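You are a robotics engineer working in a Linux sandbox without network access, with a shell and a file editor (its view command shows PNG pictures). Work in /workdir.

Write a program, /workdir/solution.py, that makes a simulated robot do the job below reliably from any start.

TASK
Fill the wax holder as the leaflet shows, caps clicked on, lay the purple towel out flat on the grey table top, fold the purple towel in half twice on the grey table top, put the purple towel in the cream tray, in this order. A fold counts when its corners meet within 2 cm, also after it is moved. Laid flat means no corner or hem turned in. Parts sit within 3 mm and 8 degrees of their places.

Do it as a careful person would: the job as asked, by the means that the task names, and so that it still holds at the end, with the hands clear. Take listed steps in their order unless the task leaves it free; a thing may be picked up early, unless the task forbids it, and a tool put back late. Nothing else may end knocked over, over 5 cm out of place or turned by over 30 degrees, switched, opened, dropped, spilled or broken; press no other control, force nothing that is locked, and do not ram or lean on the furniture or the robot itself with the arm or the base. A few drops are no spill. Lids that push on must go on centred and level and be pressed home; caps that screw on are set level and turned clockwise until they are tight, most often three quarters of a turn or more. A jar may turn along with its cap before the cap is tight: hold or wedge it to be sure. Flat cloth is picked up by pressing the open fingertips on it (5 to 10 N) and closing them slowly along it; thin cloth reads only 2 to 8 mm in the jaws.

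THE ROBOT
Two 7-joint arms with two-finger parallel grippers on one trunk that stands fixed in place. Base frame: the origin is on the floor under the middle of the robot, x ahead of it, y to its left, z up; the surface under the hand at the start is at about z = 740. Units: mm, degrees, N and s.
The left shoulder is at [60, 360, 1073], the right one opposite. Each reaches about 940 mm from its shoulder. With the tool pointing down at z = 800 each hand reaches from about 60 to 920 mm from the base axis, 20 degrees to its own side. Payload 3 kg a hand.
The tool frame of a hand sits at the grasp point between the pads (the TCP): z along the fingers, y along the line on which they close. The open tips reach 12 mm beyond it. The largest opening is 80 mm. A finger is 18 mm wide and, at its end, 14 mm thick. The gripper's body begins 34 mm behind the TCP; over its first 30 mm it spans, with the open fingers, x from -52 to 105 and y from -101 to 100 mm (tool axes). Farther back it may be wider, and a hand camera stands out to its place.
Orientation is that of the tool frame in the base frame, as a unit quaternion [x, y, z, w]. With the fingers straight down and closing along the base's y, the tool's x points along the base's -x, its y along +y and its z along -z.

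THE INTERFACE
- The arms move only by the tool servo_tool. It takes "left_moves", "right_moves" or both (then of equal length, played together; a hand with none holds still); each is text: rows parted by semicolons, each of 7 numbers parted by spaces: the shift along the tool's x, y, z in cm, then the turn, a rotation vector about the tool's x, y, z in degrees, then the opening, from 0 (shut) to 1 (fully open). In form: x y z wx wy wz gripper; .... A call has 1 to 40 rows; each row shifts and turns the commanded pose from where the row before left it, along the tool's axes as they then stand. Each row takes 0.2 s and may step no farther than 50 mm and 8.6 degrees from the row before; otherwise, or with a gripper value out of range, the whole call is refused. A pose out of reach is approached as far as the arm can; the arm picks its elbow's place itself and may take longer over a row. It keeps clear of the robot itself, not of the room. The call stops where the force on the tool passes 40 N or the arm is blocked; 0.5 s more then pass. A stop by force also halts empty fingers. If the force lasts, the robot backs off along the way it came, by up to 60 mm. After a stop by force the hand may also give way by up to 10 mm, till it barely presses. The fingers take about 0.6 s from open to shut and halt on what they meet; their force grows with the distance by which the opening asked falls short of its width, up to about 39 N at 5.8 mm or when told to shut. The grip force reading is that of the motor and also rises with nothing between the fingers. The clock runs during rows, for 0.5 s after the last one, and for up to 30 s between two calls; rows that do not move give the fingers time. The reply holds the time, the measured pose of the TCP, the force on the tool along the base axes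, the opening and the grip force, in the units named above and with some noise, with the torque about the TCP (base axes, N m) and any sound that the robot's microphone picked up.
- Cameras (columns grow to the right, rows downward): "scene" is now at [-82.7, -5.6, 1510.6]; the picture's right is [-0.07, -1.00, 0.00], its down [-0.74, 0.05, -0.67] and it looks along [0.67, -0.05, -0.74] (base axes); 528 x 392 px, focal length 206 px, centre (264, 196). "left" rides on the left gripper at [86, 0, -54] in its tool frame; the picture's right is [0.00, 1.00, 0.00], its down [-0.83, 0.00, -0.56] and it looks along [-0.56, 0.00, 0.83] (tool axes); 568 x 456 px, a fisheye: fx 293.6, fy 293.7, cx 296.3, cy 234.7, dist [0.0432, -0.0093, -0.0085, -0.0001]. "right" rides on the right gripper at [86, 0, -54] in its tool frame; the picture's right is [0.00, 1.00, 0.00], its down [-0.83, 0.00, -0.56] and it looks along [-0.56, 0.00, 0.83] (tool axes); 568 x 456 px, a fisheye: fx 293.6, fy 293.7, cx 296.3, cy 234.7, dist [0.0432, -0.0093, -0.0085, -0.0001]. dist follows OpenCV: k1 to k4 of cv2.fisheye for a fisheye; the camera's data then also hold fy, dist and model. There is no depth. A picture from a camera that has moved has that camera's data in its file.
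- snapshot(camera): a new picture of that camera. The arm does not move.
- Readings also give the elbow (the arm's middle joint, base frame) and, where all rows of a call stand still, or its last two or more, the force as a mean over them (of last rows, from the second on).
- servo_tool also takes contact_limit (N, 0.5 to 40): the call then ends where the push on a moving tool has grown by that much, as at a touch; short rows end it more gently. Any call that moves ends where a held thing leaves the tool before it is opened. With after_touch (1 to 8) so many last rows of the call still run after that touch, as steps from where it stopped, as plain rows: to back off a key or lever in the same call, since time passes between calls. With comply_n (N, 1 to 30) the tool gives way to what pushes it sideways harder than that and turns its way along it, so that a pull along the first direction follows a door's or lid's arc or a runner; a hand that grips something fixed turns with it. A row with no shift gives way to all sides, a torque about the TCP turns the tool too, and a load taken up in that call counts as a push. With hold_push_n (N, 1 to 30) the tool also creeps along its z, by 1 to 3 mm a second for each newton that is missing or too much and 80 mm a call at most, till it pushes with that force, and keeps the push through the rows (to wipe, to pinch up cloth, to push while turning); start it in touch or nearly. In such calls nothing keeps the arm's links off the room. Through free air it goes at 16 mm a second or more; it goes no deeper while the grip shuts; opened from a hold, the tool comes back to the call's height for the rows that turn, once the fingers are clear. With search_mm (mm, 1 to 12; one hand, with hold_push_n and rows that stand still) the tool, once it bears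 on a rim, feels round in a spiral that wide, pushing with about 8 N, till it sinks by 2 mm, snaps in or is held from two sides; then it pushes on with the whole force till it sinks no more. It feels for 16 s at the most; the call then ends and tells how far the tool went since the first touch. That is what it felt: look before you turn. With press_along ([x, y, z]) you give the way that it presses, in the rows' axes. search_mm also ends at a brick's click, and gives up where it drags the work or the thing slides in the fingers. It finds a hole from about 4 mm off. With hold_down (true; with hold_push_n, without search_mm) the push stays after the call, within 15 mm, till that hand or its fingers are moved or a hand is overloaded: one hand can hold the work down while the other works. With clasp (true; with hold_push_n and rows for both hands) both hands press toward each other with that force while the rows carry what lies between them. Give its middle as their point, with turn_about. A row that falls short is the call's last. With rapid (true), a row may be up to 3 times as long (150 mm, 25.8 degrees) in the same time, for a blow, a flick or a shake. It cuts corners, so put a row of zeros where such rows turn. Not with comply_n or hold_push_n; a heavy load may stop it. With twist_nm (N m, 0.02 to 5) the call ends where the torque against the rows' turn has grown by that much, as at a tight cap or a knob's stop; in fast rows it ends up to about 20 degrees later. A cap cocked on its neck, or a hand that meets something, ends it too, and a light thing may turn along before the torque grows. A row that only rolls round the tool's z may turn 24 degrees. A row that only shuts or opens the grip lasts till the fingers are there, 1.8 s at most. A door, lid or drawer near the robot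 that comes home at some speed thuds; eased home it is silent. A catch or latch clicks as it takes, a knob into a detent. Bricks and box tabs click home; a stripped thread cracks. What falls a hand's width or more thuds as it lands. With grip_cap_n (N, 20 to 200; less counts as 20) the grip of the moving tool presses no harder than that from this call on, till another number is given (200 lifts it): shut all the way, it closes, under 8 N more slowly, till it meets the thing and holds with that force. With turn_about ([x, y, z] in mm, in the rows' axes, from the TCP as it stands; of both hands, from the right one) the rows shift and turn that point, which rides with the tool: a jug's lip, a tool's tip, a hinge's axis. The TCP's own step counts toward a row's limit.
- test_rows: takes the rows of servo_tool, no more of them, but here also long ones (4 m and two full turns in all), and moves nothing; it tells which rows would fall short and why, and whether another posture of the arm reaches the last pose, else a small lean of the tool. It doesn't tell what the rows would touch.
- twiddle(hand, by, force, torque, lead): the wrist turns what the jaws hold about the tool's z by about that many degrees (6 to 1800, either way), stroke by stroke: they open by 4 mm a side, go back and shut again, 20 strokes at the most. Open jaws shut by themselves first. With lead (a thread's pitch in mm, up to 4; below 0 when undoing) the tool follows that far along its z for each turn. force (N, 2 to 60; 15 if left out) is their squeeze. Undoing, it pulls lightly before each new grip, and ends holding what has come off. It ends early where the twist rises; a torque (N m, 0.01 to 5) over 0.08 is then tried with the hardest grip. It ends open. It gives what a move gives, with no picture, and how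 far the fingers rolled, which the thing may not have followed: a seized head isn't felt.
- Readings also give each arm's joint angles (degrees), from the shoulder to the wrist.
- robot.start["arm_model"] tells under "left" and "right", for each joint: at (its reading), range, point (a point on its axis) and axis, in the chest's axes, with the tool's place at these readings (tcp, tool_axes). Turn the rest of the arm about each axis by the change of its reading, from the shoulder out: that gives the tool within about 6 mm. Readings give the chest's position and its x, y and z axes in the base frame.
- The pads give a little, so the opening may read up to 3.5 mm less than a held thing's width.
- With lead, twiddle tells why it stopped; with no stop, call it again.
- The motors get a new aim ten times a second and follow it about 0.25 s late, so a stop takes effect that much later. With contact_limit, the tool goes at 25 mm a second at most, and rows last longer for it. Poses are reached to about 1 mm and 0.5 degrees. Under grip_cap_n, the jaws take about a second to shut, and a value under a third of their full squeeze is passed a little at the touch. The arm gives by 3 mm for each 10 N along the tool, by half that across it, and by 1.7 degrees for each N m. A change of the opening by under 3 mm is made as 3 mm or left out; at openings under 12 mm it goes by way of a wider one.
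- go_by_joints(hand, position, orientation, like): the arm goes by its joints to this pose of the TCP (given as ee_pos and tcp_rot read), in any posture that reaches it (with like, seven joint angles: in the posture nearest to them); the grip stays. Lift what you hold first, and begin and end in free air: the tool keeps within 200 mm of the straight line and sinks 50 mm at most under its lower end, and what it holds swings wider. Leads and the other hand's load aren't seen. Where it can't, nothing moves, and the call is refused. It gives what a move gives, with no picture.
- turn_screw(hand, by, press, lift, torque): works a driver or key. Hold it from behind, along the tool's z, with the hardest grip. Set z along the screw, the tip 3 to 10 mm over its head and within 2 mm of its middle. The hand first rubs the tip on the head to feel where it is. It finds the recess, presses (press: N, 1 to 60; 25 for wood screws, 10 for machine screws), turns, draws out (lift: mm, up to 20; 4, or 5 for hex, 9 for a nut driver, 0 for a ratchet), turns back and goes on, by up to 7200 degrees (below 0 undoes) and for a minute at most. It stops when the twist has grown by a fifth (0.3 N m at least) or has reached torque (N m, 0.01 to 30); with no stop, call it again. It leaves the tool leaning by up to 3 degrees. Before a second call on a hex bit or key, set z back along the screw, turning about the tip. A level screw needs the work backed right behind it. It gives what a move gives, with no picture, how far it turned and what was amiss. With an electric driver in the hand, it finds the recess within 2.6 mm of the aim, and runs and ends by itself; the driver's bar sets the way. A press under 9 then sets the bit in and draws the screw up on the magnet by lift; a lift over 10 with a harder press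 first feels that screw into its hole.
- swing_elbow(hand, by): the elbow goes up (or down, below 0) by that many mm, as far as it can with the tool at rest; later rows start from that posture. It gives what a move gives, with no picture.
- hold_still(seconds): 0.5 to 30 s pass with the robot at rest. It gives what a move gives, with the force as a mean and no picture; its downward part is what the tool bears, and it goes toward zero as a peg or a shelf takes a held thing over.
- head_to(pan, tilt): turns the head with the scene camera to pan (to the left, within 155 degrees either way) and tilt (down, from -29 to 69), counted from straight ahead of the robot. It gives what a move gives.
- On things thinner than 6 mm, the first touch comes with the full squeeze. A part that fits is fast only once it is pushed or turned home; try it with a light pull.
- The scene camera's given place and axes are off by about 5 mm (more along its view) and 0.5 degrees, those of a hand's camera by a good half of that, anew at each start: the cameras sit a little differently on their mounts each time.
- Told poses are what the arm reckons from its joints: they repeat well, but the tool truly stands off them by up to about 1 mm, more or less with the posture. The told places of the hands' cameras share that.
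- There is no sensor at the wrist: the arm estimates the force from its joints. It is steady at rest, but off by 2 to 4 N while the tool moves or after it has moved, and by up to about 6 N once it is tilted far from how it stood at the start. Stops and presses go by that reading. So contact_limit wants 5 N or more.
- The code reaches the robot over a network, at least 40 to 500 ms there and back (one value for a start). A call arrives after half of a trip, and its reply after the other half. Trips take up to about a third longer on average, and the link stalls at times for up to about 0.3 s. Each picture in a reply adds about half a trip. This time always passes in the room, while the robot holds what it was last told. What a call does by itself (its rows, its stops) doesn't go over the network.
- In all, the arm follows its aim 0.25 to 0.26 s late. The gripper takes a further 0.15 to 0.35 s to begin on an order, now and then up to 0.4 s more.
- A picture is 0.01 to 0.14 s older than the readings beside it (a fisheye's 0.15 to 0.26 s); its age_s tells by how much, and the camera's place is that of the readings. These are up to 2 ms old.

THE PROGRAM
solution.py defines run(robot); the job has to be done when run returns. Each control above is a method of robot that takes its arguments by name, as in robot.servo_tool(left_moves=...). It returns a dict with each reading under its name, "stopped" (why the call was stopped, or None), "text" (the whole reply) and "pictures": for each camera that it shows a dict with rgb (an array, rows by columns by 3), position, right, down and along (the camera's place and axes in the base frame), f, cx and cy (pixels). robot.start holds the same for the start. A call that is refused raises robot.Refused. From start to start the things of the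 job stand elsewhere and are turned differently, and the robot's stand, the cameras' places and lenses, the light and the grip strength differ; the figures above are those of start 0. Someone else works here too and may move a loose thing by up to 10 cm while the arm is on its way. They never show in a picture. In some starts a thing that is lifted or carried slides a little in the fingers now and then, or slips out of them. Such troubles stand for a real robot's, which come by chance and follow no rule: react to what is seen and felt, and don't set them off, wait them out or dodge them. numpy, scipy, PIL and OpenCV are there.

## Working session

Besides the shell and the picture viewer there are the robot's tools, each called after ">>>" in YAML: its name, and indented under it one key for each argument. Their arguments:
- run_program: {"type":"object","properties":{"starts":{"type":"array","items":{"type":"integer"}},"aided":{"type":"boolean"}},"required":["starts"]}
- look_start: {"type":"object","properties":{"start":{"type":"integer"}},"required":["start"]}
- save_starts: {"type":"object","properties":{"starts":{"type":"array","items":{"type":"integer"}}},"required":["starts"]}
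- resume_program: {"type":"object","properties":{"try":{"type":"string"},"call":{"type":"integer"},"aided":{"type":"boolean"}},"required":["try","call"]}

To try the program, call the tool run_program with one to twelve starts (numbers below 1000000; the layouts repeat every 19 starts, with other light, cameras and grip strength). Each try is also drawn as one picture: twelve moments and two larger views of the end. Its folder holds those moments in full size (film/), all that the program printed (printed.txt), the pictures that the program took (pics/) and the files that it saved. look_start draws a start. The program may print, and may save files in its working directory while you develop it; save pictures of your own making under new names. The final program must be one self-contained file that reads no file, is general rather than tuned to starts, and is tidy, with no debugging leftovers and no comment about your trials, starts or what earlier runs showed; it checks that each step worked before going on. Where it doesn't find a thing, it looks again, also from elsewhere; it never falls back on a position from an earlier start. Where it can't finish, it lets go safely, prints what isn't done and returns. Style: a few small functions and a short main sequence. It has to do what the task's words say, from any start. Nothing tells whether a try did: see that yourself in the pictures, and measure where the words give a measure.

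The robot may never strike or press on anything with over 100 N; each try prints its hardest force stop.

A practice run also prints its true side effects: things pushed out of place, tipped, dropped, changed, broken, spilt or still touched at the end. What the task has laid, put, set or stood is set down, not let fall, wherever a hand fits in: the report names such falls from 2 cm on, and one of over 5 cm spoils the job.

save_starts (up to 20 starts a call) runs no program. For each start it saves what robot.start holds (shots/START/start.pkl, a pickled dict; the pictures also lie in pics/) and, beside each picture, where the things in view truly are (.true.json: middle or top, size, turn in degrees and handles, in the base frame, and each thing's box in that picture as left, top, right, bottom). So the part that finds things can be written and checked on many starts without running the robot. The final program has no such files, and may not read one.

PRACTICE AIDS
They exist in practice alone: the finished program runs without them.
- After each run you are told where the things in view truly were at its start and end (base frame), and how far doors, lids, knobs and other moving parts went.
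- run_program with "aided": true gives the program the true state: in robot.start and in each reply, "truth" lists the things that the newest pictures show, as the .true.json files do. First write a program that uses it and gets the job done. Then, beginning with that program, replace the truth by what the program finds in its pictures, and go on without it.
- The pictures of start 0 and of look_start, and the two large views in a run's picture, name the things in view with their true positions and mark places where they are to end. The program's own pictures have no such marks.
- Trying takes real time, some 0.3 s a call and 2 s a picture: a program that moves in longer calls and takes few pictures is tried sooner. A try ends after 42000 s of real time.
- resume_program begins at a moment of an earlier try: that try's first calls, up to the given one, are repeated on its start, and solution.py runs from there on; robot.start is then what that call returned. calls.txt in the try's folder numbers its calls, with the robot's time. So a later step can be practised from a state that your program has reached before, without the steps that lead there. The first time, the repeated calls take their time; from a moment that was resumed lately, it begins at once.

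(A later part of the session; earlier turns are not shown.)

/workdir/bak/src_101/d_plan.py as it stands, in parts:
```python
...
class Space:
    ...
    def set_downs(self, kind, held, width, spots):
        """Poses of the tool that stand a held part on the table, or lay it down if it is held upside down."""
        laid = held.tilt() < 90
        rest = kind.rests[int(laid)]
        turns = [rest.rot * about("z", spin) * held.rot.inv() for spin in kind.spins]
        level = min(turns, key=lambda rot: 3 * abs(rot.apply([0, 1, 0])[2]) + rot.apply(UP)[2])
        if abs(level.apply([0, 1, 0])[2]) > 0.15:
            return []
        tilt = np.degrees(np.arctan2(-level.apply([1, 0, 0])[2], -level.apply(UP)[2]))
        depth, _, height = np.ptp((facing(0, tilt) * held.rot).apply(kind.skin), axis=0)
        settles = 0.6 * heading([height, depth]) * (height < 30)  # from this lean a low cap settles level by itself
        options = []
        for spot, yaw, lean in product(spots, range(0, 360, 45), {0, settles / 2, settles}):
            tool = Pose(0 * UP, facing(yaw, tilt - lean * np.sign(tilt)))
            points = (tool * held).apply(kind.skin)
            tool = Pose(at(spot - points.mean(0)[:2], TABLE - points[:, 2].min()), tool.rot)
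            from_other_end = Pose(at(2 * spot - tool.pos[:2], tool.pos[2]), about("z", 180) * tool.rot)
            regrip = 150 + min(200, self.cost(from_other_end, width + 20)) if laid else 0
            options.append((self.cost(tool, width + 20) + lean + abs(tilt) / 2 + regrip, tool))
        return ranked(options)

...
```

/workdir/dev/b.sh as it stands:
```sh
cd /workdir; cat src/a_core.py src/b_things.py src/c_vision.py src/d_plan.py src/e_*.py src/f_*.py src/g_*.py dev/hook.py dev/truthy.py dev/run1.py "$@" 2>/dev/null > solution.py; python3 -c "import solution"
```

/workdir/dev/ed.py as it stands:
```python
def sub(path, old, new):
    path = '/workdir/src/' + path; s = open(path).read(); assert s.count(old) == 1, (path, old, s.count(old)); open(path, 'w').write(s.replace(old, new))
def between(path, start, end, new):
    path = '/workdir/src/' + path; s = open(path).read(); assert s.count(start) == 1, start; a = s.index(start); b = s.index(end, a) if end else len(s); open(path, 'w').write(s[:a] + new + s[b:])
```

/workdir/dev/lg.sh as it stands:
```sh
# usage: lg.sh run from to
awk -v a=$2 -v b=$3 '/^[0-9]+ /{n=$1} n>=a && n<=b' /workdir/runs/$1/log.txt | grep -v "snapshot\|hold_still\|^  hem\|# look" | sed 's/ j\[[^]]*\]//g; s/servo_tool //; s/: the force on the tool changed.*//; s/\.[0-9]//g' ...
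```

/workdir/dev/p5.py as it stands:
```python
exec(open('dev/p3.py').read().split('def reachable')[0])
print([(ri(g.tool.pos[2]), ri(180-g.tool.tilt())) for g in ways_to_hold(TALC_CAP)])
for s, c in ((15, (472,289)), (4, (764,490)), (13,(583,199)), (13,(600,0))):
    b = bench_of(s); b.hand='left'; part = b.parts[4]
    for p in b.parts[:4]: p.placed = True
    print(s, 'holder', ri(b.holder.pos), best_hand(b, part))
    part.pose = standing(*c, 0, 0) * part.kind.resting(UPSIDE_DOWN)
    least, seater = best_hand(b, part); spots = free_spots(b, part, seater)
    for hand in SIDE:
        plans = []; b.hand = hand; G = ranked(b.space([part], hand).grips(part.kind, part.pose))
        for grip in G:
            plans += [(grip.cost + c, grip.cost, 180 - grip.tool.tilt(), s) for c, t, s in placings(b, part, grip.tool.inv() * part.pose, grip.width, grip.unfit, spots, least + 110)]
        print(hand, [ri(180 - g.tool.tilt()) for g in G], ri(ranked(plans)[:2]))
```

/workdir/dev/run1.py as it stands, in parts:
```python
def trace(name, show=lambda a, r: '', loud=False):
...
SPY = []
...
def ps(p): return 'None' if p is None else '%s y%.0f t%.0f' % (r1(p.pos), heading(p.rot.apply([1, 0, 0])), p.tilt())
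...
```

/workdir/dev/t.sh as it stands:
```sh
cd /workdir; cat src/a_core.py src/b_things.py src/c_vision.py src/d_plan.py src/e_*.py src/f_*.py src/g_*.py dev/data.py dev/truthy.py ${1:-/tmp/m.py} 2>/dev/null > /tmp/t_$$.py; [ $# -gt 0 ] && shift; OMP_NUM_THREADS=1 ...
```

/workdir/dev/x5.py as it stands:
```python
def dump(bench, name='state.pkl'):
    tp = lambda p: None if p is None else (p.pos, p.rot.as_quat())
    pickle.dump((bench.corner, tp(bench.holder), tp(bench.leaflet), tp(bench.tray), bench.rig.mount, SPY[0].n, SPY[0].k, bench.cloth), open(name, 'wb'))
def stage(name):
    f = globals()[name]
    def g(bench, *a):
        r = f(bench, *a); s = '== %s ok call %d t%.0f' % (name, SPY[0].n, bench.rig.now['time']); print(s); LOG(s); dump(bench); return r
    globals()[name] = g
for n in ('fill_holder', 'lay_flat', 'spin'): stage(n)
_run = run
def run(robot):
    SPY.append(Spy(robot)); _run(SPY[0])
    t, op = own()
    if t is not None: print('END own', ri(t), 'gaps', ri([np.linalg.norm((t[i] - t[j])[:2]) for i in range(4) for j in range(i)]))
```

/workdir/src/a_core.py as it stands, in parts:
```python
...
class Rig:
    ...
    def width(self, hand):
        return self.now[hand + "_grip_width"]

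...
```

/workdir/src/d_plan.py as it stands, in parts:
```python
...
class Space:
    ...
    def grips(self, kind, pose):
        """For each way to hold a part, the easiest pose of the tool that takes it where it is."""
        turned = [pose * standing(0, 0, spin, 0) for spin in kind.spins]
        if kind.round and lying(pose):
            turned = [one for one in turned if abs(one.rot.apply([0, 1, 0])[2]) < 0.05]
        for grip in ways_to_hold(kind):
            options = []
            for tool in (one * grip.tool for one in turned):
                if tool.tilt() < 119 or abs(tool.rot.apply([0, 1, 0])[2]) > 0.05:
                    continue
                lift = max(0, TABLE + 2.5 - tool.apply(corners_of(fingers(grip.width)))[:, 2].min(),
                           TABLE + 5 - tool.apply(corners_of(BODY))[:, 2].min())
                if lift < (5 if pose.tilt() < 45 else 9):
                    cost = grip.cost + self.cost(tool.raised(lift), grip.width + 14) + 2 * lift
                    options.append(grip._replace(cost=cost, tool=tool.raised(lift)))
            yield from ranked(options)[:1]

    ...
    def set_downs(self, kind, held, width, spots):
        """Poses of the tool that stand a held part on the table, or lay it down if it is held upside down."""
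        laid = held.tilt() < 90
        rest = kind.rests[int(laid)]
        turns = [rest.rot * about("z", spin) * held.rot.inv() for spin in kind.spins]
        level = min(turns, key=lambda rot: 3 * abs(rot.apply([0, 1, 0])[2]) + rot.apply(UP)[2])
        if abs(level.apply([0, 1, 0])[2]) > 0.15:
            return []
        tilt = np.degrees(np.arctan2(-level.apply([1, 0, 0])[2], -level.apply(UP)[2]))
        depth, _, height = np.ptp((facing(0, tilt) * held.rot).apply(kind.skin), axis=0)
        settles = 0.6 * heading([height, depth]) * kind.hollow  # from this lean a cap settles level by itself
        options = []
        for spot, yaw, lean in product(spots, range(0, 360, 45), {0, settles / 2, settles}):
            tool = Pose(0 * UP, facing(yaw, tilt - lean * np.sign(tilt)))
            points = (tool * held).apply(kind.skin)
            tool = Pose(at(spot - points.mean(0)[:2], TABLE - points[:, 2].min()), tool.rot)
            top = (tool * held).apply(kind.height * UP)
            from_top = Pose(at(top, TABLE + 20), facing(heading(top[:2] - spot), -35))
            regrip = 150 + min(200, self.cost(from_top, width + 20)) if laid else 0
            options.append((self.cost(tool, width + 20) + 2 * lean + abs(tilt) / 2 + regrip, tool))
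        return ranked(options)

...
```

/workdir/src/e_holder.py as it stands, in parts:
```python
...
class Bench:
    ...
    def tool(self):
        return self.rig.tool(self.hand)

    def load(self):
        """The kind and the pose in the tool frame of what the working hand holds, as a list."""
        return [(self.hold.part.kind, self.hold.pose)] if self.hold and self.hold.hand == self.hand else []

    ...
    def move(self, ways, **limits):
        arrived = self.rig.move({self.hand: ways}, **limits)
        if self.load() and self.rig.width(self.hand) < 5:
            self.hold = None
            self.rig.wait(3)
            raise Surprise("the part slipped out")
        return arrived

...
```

>>> run_program:
  starts: [329,338]
  aided: true

```text
start 329: the program ran to its end; ended at 341 s after 164 calls; force stops 0; side effects: wx holder on the floor; wx honey on the floor; wx rose on the floor; picture: runs/102_start329/film.png
truly, at the start (base frame, mm): wooden holder middle [366.0, 387.0, 757.0], turned -90.0 degrees; yellow wax cartridge middle [550.0, 378.0, 800.0], turned 96.0 degrees; pink wax cartridge middle [376.0, 239.0, 800.0], turned 179.0 degrees; green oil bottle middle [644.0, 166.0, 788.0], turned 165.0 degrees; blue talc shaker middle [367.0, 534.0, 780.0], turned 45.0 degrees; cartridge cap middle [543.0, 235.0, 753.0], turned -35.0 degrees; cartridge cap middle [698.0, 281.0, 753.0], turned 116.0 degrees; talc cap middle [543.0, 552.0, 748.0], turned 67.0 degrees; purple towel middle [467.0, 20.0, 770.0], its own corners [[388.0, -28.0, 743.0], [499.0, 10.0, 744.0], [585.0, 123.0, 756.0], [338.0, 65.0, 746.0]], 26% lying open; grey table top top [660.0, 50.0, 740.0], turned -90.0 degrees; cream tray inside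 top [465.0, -285.0, 744.0], turned -90.0 degrees; waxing leaflet middle [859.0, 170.0, 873.0], turned -88.0 degrees
truly, at the end (base frame, mm): wooden holder middle [474.0, 787.0, 28.0], turned 36.0 degrees; pink wax cartridge middle [169.0, 1179.0, 11.0], turned 61.0 degrees; green oil bottle middle [644.0, 166.0, 788.0], turned 165.0 degrees; blue talc shaker middle [325.0, 621.0, 780.0], turned 72.0 degrees; cartridge cap middle [543.0, 235.0, 753.0], turned -35.0 degrees; cartridge cap middle [698.0, 281.0, 753.0], turned 116.0 degrees; talc cap middle [543.0, 552.0, 748.0], turned 67.0 degrees; purple towel middle [467.0, 20.0, 770.0], its own corners [[388.0, -28.0, 743.0], [499.0, 10.0, 744.0], [585.0, 123.0, 756.0], [338.0, 65.0, 746.0]], 26% lying open; grey table top top [660.0, 50.0, 740.0], turned -90.0 degrees; cream tray inside top [465.0, -285.0, 744.0], turned -90.0 degrees; cream tray middle [465.0, -285.0, 754.0], turned -90.0 degrees
 pick yellow cartridge [550.3,378.2,740.0] y94 t0 call 71
SLID yellow cartridge [-0.0,0.1,2.2] [0.0,0.0,0.0]
 pick pink cartridge [376.1,239.3,740.0] y-0 t0 call 95
looking again: dev drop
the holder can't be found; not done: fill the wax holder; lay out and fold the towel and put it in the tray
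END own [[388,-28,743],[499,10,744],[585,123,756],[338,65,746]] gaps [117,248,142,106,170,254]

start 338: the program ran to its end; ended at 1797 s after 815 calls; force stops 0; side effects: none; picture: runs/102_start338/film.png
truly, at the start (base frame, mm): wooden holder middle [489.0, 534.0, 757.0], turned 6.0 degrees; yellow wax cartridge middle [601.0, 156.0, 800.0], turned 95.0 degrees; pink wax cartridge middle [708.0, 178.0, 800.0], turned -56.0 degrees; green oil bottle middle [731.0, 299.0, 788.0], turned -90.0 degrees; blue talc shaker middle [507.0, 294.0, 780.0], turned -31.0 degrees; cartridge cap middle [448.0, 148.0, 753.0], turned 111.0 degrees; cartridge cap middle [724.0, 395.0, 753.0], turned 7.0 degrees; talc cap middle [371.0, 171.0, 748.0], turned 47.0 degrees; purple towel middle [548.0, -29.0, 771.0], its own corners [[477.0, -81.0, 743.0], [580.0, -27.0, 744.0], [652.0, 86.0, 756.0], [416.0, -2.0, 743.0]], 25% lying open; grey table top top [660.0, 0.0, 740.0], turned -90.0 degrees; cream tray inside top [465.0, -335.0, 744.0], turned -90.0 degrees; cream tray middle [465.0, -335.0, 754.0], turned -90.0 degrees
truly, at the end (base frame, mm): wooden holder middle [488.0, 533.0, 757.0], turned 6.0 degrees; yellow wax cartridge middle [448.0, 562.0, 806.0], turned -175.0 degrees; pink wax cartridge middle [521.0, 569.0, 806.0], turned 6.0 degrees; green oil bottle middle [454.0, 503.0, 794.0], turned 63.0 degrees; blue talc shaker middle [526.0, 510.0, 786.0], turned -117.0 degrees; cartridge cap middle [448.0, 148.0, 753.0], turned 111.0 degrees; cartridge cap middle [724.0, 395.0, 753.0], turned 7.0 degrees; talc cap middle [568.0, 322.0, 762.0], turned 42.0 degrees; purple towel middle [548.0, -29.0, 771.0], its own corners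 [[477.0, -81.0, 743.0], [580.0, -27.0, 744.0], [652.0, 86.0, 756.0], [416.0, -2.0, 743.0]], 25% lying open; grey table top top [660.0, 0.0, 740.0], turned -90.0 degrees; cream tray inside top [465.0, -335.0, 744.0], turned -90.0 degrees; cream tray middle [465.0, -335.0, 754.0], turned -90.0 degrees
 pick yellow cartridge [601.1,155.1,740.0] y94 t0 call 39
 pick pink cartridge [708.1,177.6,740.0] y-56 t0 call 63
looking again: dev drop
 pick pink cartridge [709.9,230.0,761.7] y135 t90 call 107
  shove 
looking again: the pink cartridge had to be moved
 pick pink cartridge [632.8,169.6,761.7] y127 t90 call 144
  shove 
looking again: the pink cartridge had to be moved
 pick pink cartridge [672.0,164.4,761.7] y131 t90 call 181
 pick talc shaker [506.9,294.5,740.0] y2 t0 call 203
looking again: dev drop
 pick talc shaker [736.0,590.7,762.0] y-128 t90 call 247
 pick talc shaker [573.8,341.4,762.0] y-45 t90 call 276
 pick oil bottle [731.1,299.5,740.0] y8 t0 call 298
looking again: dev drop
 pick oil bottle [532.3,371.7,756.4] y43 t90 call 342
 pick oil bottle [525.0,334.1,756.4] y45 t90 call 371
 pick talc cap [371.3,171.1,756.5] y1 t180 call 395
  find_open_end [552.5,304.9,756.5] y23 t180
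 pick talc cap [552.5,304.9,740.0] y23 t0 call 429
  find_open_end [556.4,304.8,756.5] y15 t180
 pick talc cap [556.4,304.8,756.5] y15 t180 call 461
  find_open_end [531.8,287.2,756.5] y6 t180
 pick talc cap [531.8,287.2,756.5] y6 t180 call 493
  find_open_end [516.3,285.0,756.5] y-8 t180
 pick talc cap [516.3,285.0,756.5] y-8 t180 call 525
  find_open_end [587.6,285.9,756.5] y-4 t180
 pick talc cap [587.6,285.9,756.5] y-4 t180 call 559
looking again: the part slipped out
  find_open_end [331.8,180.6,756.5] y16 t180
 pick talc cap [331.8,180.6,756.5] y16 t180 call 603
  find_open_end [538.4,264.9,756.5] y4 t180
 pick talc cap [538.4,264.9,756.5] y4 t180 call 637
  find_open_end [596.8,281.8,756.5] y2 t180
 pick talc cap [596.8,281.8,756.5] y2 t180 call 669
  find_open_end [575.6,281.8,756.5] y-3 t180
 pick talc cap [575.6,281.8,756.5] y-3 t180 call 701
looking again: the part slipped out
  find_open_end [737.6,195.0,756.5] y6 t180
 pick talc cap [737.6,195.0,756.5] y6 t180 call 748
  find_open_end [542.4,267.8,756.5] y3 t180
 pick talc cap [542.4,267.8,756.5] y3 t180 call 782
the talc cap is not in its place; not done: fill the wax holder; lay out and fold the towel and put it in the tray
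END own [[477,-81,743],[580,-27,744],[652,86,756],[416,-2,743]] gaps [116,242,134,100,166,252]
```

```bash
cd /workdir && sh dev/lg.sh 102_start329 95 108; echo; W=150 sh dev/lg.sh 102_start338 461 478;  grep "choose_grip.*talc cap" runs/102_start338/log.txt; grep -n "look d" runs/102_start338/log.txt | awk -F: '{print $1, $2}' > /tmp/l.txt; awk '/^[0-9]+ /{n=$1} /look d/ && n>=461 && n<=495 {printf "%s:%s ", n, $3}' runs/102_start338/log.txt
```

```text
   # fit yellow cartridge -> [397,424,745] y-90 t0 d[-0,0,-0] sc 00 n112
   # on_its_seat 0s True
   # put_down 17s 
   # best_hand 0s (np.float64(1546897453562197), 'left')
96 test_rows {} tNone ['every row is in reach']
   # choose_grip 1s pink cartridge c6 [376,239,833] y180 t175 side 0
97 {} | l n18 [375,238,889] F[-0,0,0] w37/0 t204 []
   # fit pink cartridge -> [376,239,740] y-1 t0 d[0,0,0] sc 05 n133
100 {'contact_limit': 8} | l n3 [376,240,833] F[-0,-0,-0] w37/0 t208 []
101 {} | l n1 [376,240,833] F[-0,-0,0] w23/25 t210 []
   # fit pink cartridge -> [376,240,740] y-1 t0 d[-0,0,0] sc 06 n115
   # pick_up 8s 
104 {} | l n3 [376,240,924] F[0,-0,-2] w23/25 t212 []
105 {} | l n16 [437,777,923] F[-0,0,-1] w23/24 t217 []
106 {} | l n10 [441,587,927] F[-0,0,-1] w79/0 t219 ['heard: thud, thud, thud, thud']
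108 {} | l n16 [539,330,1060] F[-0,0,-0] w79/0 t226 []

   # fit rim -> [555,304,756] y15 t180 d[-1,0,0] sc 05 n64
   # find_open_end 7s [556,304,756] y15 t180
   # best_hand 0s (np.float64(2233614786559133), 'left')
462 test_rows {} tNone ['every row is in reach']
   # choose_grip 3s talc cap c35 [556,304,756] y135 t160 side 0
463 {} | l n18 [557,304,785] F[1,-0,-1] w58/0 t1019 []
   # fit talc cap -> [556,303,756] y15 t180 d[-0,-0,0] sc 01 n74
466 {'contact_limit': 8} | l n2 [555,304,757] F[3,-0,0] w58/0 t1023 []
467 {} | l n1 [555,304,757] F[3,-1,0] w43/22 t1024 []
   # fit talc cap -> [555,303,756] y15 t180 d[0,-0,-0] sc 09 n73
   # pick_up 11s 
   # best_hand 0s (np.float64(2233614786559133), 'left')
470 test_rows {} tNone ['every row is in reach']
471 {} | l n27 [562,310,945] F[0,-1,-4] w43/22 t1033 []
   # slide_of 0s [0,-0,-0]
474 {} | l n9 [561,309,790] F[1,-1,-2] w43/22 t1037 []
475 {'contact_limit': 6} | l n11 [560,308,763] F[0,-1,-0] w43/21 t1040 ["stopped in row 11 (left hand)
476 {} | l n1 [560,309,763] F[0,-1,-1] w64/0 t1041 []
477 {} | l n4 [560,308,793] F[1,0,-3] w64/0 t1043 []
478 {} | l n4 [560,309,909] F[0,-1,-5] w64/0 t1044 []
   # choose_grip 7.9s talc cap c36 [371.3,171.1,756.9] y31 t160 side 0
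   # choose_grip 2.1s talc cap c1 [552.5,304.9,754.5] y128 t180 side 0
   # choose_grip 3.5s talc cap c35 [556.4,304.8,756.9] y135 t160 side 0
   # choose_grip 3.5s talc cap c35 [531.8,287.2,756.9] y126 t160 side 0
   # choose_grip 3.1s talc cap c86 [516.3,285.0,757.1] y127 t130 side 0
   # choose_grip 3.2s talc cap c35 [587.6,285.9,756.9] y131 t160 side 0
   # choose_grip 7.2s talc cap c36 [331.8,180.6,756.9] y46 t160 side 0
   # choose_grip 3.0s talc cap c86 [538.4,264.9,757.1] y109 t130 side 0
   # choose_grip 3.0s talc cap c87 [596.8,281.8,757.1] y107 t130 side 0
   # choose_grip 3.0s talc cap c87 [575.6,281.8,757.1] y147 t130 side 0
   # choose_grip 6.8s talc cap c35 [737.6,195.0,756.9] y156 t160 side 0
   # choose_grip 3.3s talc cap c105 [542.4,267.8,762.4] y168 t125 side 0
461:d117 465:d118 469:d119 473:d120 481:d121 484:d122 487:d123 490:d124 493:d125 
```

```bash
cd /workdir && PYTHONPATH=dev python3 - <<'EOF'
from ed import *
sub('d_plan.py', "* kind.hollow  # from this lean a cap settles level by itself", "* (height < 30)  # from this lean a low cap settles level by itself")
sub('d_plan.py', """        options = []
        for spot, yaw, lean in product(spots, range(0, 360, 45), {0, settles / 2, settles}):
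""", """        options, reliefs = [], {(0, 0), (settles / 2, 0), (settles, 0), (0, 14 * kind.hollow)}
        for spot, yaw, (lean, lift) in product(spots, range(0, 360, 45), reliefs):
""")
sub('d_plan.py', "TABLE - points[:, 2].min()), tool.rot)", "TABLE + lift - points[:, 2].min()), tool.rot)")
sub('d_plan.py', "+ 2 * lean + abs(tilt) / 2", "+ lean + 3 * lift + abs(tilt) / 2")
EOF
cat > dev/x23.py <<'EOF'
trace('find_open_end', lambda a, r: ps(a[1].pose), True); trace('shove', loud=True)
_pu = pick_up
def pick_up(bench, part):
    print(' pick', part.kind.name, ps(part.pose), 'call', SPY[0].n); _pu(bench, part)
_survey = survey
def survey(bench, thorough=False, calibrate=False):
    import glob
    if calibrate:
        for f in sorted(glob.glob('../102_start338/d0[0-2]*.pkl')): d = pickle.load(open(f, 'rb')); bench.rig.mount[d[0]][:] = d[6]
        for p in bench.parts[:4]: p.placed = True
    _survey(bench, thorough)
def calibrate_right(bench): pass
EOF
sh dev/t.sh dev/p5.py | tail -3 | cut -c1-200; sh dev/b.sh dev/tw.py dev/fl.py dev/x5.py dev/x23.py
```

```text
13 holder [492,270,740] (np.float64(16.759923101247605), 'left')
left ['0', '5', '5', '10', '10', '15', '20', '15', '25', '20', '30', '35', '40', '25', '45', '50', '55'] [[447,60,25,0],[447,60,25,0]]
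right ['0', '5', '5', '10', '10', '15', '15', '20', '20', '25', '30', '35', '25', '40', '45', '50', '55'] [[441,60,25,0],[441,60,25,0]]
```

>>> resume_program:
  try: "102_start338"
  call: 460
  aided: true

```text
start 338: the program crashed; ended at 1011 s after 0 calls; force stops 0; side effects: none; picture: runs/103_start338/film.png
truly, at the start (base frame, mm): wooden holder middle [489.0, 534.0, 757.0], turned 6.0 degrees; yellow wax cartridge middle [601.0, 156.0, 800.0], turned 95.0 degrees; pink wax cartridge middle [708.0, 178.0, 800.0], turned -56.0 degrees; green oil bottle middle [731.0, 299.0, 788.0], turned -90.0 degrees; blue talc shaker middle [507.0, 294.0, 780.0], turned -31.0 degrees; cartridge cap middle [448.0, 148.0, 753.0], turned 111.0 degrees; cartridge cap middle [724.0, 395.0, 753.0], turned 7.0 degrees; talc cap middle [371.0, 171.0, 748.0], turned 47.0 degrees; purple towel middle [548.0, -29.0, 771.0], its own corners [[477.0, -81.0, 743.0], [580.0, -27.0, 744.0], [652.0, 86.0, 756.0], [416.0, -2.0, 743.0]], 25% lying open; grey table top top [660.0, 0.0, 740.0], turned -90.0 degrees; cream tray inside top [465.0, -335.0, 744.0], turned -90.0 degrees; cream tray middle [465.0, -335.0, 754.0], turned -90.0 degrees
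truly, at the end (base frame, mm): wooden holder middle [488.0, 533.0, 757.0], turned 6.0 degrees; yellow wax cartridge middle [448.0, 562.0, 806.0], turned -175.0 degrees; pink wax cartridge middle [521.0, 569.0, 806.0], turned 6.0 degrees; green oil bottle middle [454.0, 503.0, 794.0], turned 63.0 degrees; blue talc shaker middle [526.0, 510.0, 786.0], turned -117.0 degrees; cartridge cap middle [448.0, 148.0, 753.0], turned 111.0 degrees; cartridge cap middle [724.0, 395.0, 753.0], turned 7.0 degrees; talc cap middle [555.0, 305.0, 749.0], turned 61.0 degrees; purple towel middle [548.0, -29.0, 771.0], its own corners [[477.0, -81.0, 743.0], [580.0, -27.0, 744.0], [652.0, 86.0, 756.0], [416.0, -2.0, 743.0]], 25% lying open; grey table top top [660.0, 0.0, 740.0], turned -90.0 degrees; cream tray inside top [465.0, -335.0, 744.0], turned -90.0 degrees; waxing leaflet middle [878.0, 133.0, 873.0], turned -93.0 degrees; cream tray middle [465.0, -335.0, 754.0], turned -90.0 degrees
Traceback (most recent call last):
  File "solution.py", line 2149, in run
    SPY.append(Spy(robot)); _run(SPY[0])
                            ~~~~^^^^^^^^
  File "solution.py", line 1936, in run
    survey(bench, calibrate=True)
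    ~~~~~~^^^^^^^^^^^^^^^^^^^^^^^
  File "solution.py", line 2162, in survey
    _survey(bench, thorough)
    ~~~~~~~^^^^^^^^^^^^^^^^^
  File "solution.py", line 921, in survey
    views = bench.views_from(stations) + (holder_views(bench, 980) if thorough else [])
            ~~~~~~~~~~~~~~~~^^^^^^^^^^
  File "solution.py", line 869, in views_from
    return [self.look_from(Pose(at(place, height), facing(yaw, tilt))) for *place, yaw, tilt in stations]
            ~~~~~~~~~~~~~~^^^^^^^^^^^^^^^^^^^^^^^^^^^^^^^^^^^^^^^^^^^^
  File "solution.py", line 865, in look_from
    self.move(self.route_to(tool, None if self.load() else 80)[:None if self.space().cost(tool, 80) < 25 else -1])
              ~~~~~~~~~~~~~^^^^^^^^^^^^^^^^^^^^^^^^^^^^^^^^^^^
  File "solution.py", line 828, in route_to
    ways = self.space().route(self.tool(), end, *[pose.apply(kind.skin) for kind, pose in self.load()])
           ~~~~~~~~~~^^
  File "solution.py", line 815, in space
    points = [pose.apply(kind.skin) for kind, pose in self.things(without)]
                                                      ~~~~~~~~~~~^^^^^^^^^
  File "solution.py", line 806, in things
    pose = self.holder * part.seat if part.placed else part.pose
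           ~~~~~~~~~~~~^~~~~~~~~~~
TypeError: 'NoneType' object cannot be interpreted as an integer
```

```bash
cd /workdir && sed -i 's/^        for p in bench.parts\[:4\]: p.placed = True/        for p in bench.parts[:4]: p.placed = True\n        bench.holder = standing(488, 533, 6)/' dev/x23.py && sh dev/b.sh dev/tw.py dev/fl.py dev/x5.py dev/x23.py
```

```text
(no output)
```

>>> resume_program:
  try: "102_start338"
  call: 460
  aided: true

```text
start 338: the program ran to its end; ended at 2464 s after 721 calls; force stops 0; side effects: none; picture: runs/104_start338/film.png
truly, at the start (base frame, mm): wooden holder middle [489.0, 534.0, 757.0], turned 6.0 degrees; yellow wax cartridge middle [601.0, 156.0, 800.0], turned 95.0 degrees; pink wax cartridge middle [708.0, 178.0, 800.0], turned -56.0 degrees; green oil bottle middle [731.0, 299.0, 788.0], turned -90.0 degrees; blue talc shaker middle [507.0, 294.0, 780.0], turned -31.0 degrees; cartridge cap middle [448.0, 148.0, 753.0], turned 111.0 degrees; cartridge cap middle [724.0, 395.0, 753.0], turned 7.0 degrees; talc cap middle [371.0, 171.0, 748.0], turned 47.0 degrees; purple towel middle [548.0, -29.0, 771.0], its own corners [[477.0, -81.0, 743.0], [580.0, -27.0, 744.0], [652.0, 86.0, 756.0], [416.0, -2.0, 743.0]], 25% lying open; grey table top top [660.0, 0.0, 740.0], turned -90.0 degrees; cream tray inside top [465.0, -335.0, 744.0], turned -90.0 degrees; cream tray middle [465.0, -335.0, 754.0], turned -90.0 degrees
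truly, at the end (base frame, mm): wooden holder middle [488.0, 533.0, 757.0], turned 6.0 degrees; yellow wax cartridge middle [450.0, 562.0, 806.0], turned -174.0 degrees; pink wax cartridge middle [522.0, 569.0, 806.0], turned 6.0 degrees; green oil bottle middle [455.0, 503.0, 794.0], turned 63.0 degrees; blue talc shaker middle [527.0, 510.0, 786.0], turned -117.0 degrees; cartridge cap middle [522.0, 569.0, 859.0], turned -174.0 degrees; cartridge cap middle [450.0, 562.0, 859.0], turned 6.0 degrees; talc cap middle [527.0, 510.0, 825.0], turned -157.0 degrees; purple towel middle [501.0, -377.0, 758.0], its own corners [[593.0, -447.0, 755.0], [596.0, -447.0, 762.0], [594.0, -437.0, 770.0], [584.0, -443.0, 748.0]], 24% lying open; grey table top top [660.0, 0.0, 740.0], turned -90.0 degrees; cream tray inside top [465.0, -335.0, 744.0], turned -90.0 degrees; cream tray middle [465.0, -335.0, 754.0], turned -90.0 degrees
 pick talc cap [556.1,304.8,740.0] y1 t0 call 20
looking again: the talc cap does not go in
SLID talc cap [0.0,-0.0,3.8] [0.0,0.0,0.0]
  find_open_end [557.4,304.3,756.5] y1 t180
 pick talc cap [557.4,304.3,756.5] y1 t180 call 152
  find_open_end [526.2,277.4,756.5] y5 t180
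 pick talc cap [526.2,277.4,756.5] y5 t180 call 186
looking again: the hand did not arrive
looking again: the part slipped out
  find_open_end [357.9,308.2,756.5] y2 t180
 pick talc cap [357.9,308.2,756.5] y2 t180 call 233
  find_open_end [525.3,289.2,756.5] y10 t180
 pick talc cap [525.3,289.2,756.5] y10 t180 call 265
  find_open_end [517.7,277.1,762.0] y-137 t90
 pick talc cap [517.7,277.1,762.0] y-137 t90 call 300
 pick cartridge cap [724.1,394.8,740.0] y7 t0 call 323
 pick cartridge cap [447.3,148.4,740.0] y-69 t0 call 348
== fill_holder ok call 371 t1729
== lay_flat ok call 598 t2211
F1 w[4.7, 4.7] | l L381 seen[4,0] end[-38,-42] moved[-4,1] err[4,-16] | r L380 seen[1,-1] end[-36,18] moved[4,2] err[2,-12]
== spin ok call 637 t2287
F2 w[5.6, 7.4] pre far[12,1] near[15,2] | L260 seen[10,6] mid[9,0] end[-33,-23] moved[0,0] | ib,it,ot [[9,0],[12,1],[-6,0]] max 18
 turn_t ib,it,ot [[9,0],[12,0],[-5,-1]] max 17 z6,15,20 [-338,-105][-177,102]
 square ib,it,ot [[3,0],[3,1],[-5,0]] max 8 z5,14,34 [-261,-117][-120,99]
 put_in ib,it,ot [[6,10],[7,13],[-6,8]] max 15 z9,15,23 [-51,-103][106,107]
 square ib,it,ot [[6,9],[7,13],[-6,9]] max 15 z8,13,22 [-50,-66][111,138]
 square ib,it,ot [[4,9],[4,12],[-6,10]] max 13 z7,14,22 [-34,-74][113,138]
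done
END own [[593,-447,755],[596,-447,762],[594,-437,770],[584,-443,748]] gaps [3,10,10,10,13,12]
```

```bash
cd /workdir && grep "choose_grip.*talc cap" runs/104_start338/log.txt; awk '/^[0-9]+ /{n=$1} (n>=157 && n<=168) || (n>=191 && n<=200) || (n>=270 && n<=282)' runs/104_start338/log.txt | grep -v "snapshot\|hold_still\|best_hand\|test_rows" | cut -c1-210
```

```text
   # choose_grip 5.6s talc cap c1 [556.1,304.8,754.5] y121 t180 side 0
   # choose_grip 2.7s talc cap c60 [557.4,304.3,757.2] y121 t155 side 0
   # choose_grip 2.6s talc cap c60 [526.2,277.4,757.2] y125 t155 side 0
   # choose_grip 2.3s talc cap c61 [357.9,308.2,757.2] y62 t155 side 0
   # choose_grip 2.9s talc cap c104 [525.3,289.2,762.4] y115 t125 side 0
   # choose_grip 1.7s talc cap c54 [527.3,266.9,762.0] y133 t140 side 0
157 servo_tool {'contact_limit': 8} | l n2 [556.8,303.2,757.8] F[2.7,-0.9,-1.7] w58.0/0.0 j[-32,36,39,137,50,0,-111] t1288.9 []
158 servo_tool {} | l n1 [556.9,303.3,757.7] F[2.5,-0.2,-1.8] w43.4/21.9 j[-32,37,39,137,50,0,-111] t1290.7 []
   # look d043
   # fit talc cap -> [556.9,303.2,756.7] y1 t180 d[0.0,-0.1,0.2] sc 0.82 n74
   # pick_up 11.4s 
162 servo_tool {} | l n29 [562.2,310.7,951.0] F[0.7,-3.5,-2.3] w43.4/21.6 j[-27,35,22,98,26,102,35] t1299.6 []
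   # look d044
   # slide_of 0.1s [-0.0,0.0,-0.7]
165 servo_tool {} | l n9 [562.4,309.4,801.1] F[1.5,-1.7,-1.3] w43.4/22.7 j[-23,51,18,94,23,91,29] t1303.8 []
166 servo_tool {'contact_limit': 6} | l n11 [561.4,310.5,770.4] F[0.2,-0.8,-4.2] w43.4/22.1 j[-23,55,17,92,22,89,28] t1306.8 []
167 servo_tool {} | l n1 [561.4,310.4,770.5] F[0.5,-0.6,-4.0] w63.5/0.1 j[-23,55,17,92,22,89,28] t1308.1 []
168 servo_tool {} | l n4 [560.9,310.6,801.1] F[2.1,-0.5,-6.3] w63.5/0.0 j[-23,51,18,95,23,91,29] t1309.6 []
191 servo_tool {'contact_limit': 8} | l n2 [525.6,276.0,756.9] F[1.9,0.5,-1.7] w57.4/0.1 j[-14,31,27,135,94,4,-140] t1366.0 []
192 servo_tool {} | l n1 [525.6,276.0,757.2] F[1.9,1.4,-1.8] w43.4/21.8 j[-14,31,27,135,93,4,-139] t1367.9 []
   # look d051
   # fit talc cap -> [525.4,276.0,756.8] y5 t180 d[-0.1,-0.2,0.3] sc 0.78 n74
   # pick_up 10.9s 
196 servo_tool {} | l n29 [542.3,293.0,950.8] F[-1.0,-0.9,-2.4] w13.0/0.2 j[-16,9,14,127,33,66,-28] t1374.2 ['heard: thud', 'stopped in row 18 (left hand): the held thing left the tool; the commanded pose is no
   # put_down RAISED Surprise('the hand did not arrive')
197 servo_tool {} | l n12 [540.0,330.3,1060.2] F[1.3,-3.8,-2.3] w0.0/16.1 j[-14,-2,17,120,2,76,2] t1377.4 []
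199 servo_tool {} | l n5 [540.0,329.9,1060.3] F[0.4,-3.1,-2.4] w80.0/0.1 j[-14,-2,17,120,1,77,2] t1383.4 []
270 servo_tool {'contact_limit': 8} | l n2 [524.5,288.6,762.1] F[0.3,-4.3,-2.3] w58.0/0.0 j[26,43,-4,110,-33,76,-21] t1542.0 []
271 servo_tool {} | l n1 [524.6,288.6,762.2] F[0.4,-4.3,-2.4] w43.1/22.4 j[26,43,-4,110,-33,75,-21] t1543.9 []
   # look d072
   # fit talc cap -> [524.7,288.5,757.2] y10 t180 d[-0.0,0.2,0.7] sc 0.94 n62
   # pick_up 12.2s 
275 servo_tool {} | l n22 [546.1,312.9,953.2] F[1.7,0.1,-1.5] w43.1/22.0 j[27,-4,-20,148,69,21,-102] t1551.3 []
   # look d073
   # slide_of 0.1s [-0.1,-0.1,-0.1]
278 servo_tool {} | l n9 [546.9,311.9,800.7] F[2.5,1.0,-2.2] w43.1/21.8 j[28,23,-22,138,109,30,-140] t1555.6 []
279 servo_tool {'contact_limit': 6} | l n11 [547.0,312.8,771.0] F[1.1,0.9,-0.1] w43.1/22.3 j[27,28,-22,136,114,32,-143] t1558.6 []
280 servo_tool {} | l n1 [546.9,312.8,771.0] F[1.0,1.0,-0.4] w64.2/0.1 j[27,28,-22,136,114,32,-143] t1559.9 []
281 servo_tool {} | l n4 [547.6,313.6,800.2] F[0.4,-1.4,-4.0] w64.2/0.2 j[28,23,-22,138,109,30,-139] t1561.5 []
282 servo_tool {} | l n4 [547.0,312.8,909.2] F[2.3,-1.0,-1.7] w64.2/0.0 j[29,3,-23,145,83,22,-115] t1563.0 []
```

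```bash
cd /workdir && PYTHONPATH=dev python3 - <<'EOF'
from ed import *
sub('e_holder.py', "if self.load() and self.rig.width(self.hand) < 5:", "if self.load() and self.rig.width(self.hand) < self.hold.width - 10:")
EOF
sh dev/b.sh dev/tw.py dev/fl.py dev/x5.py
```

```text
(no output)
```

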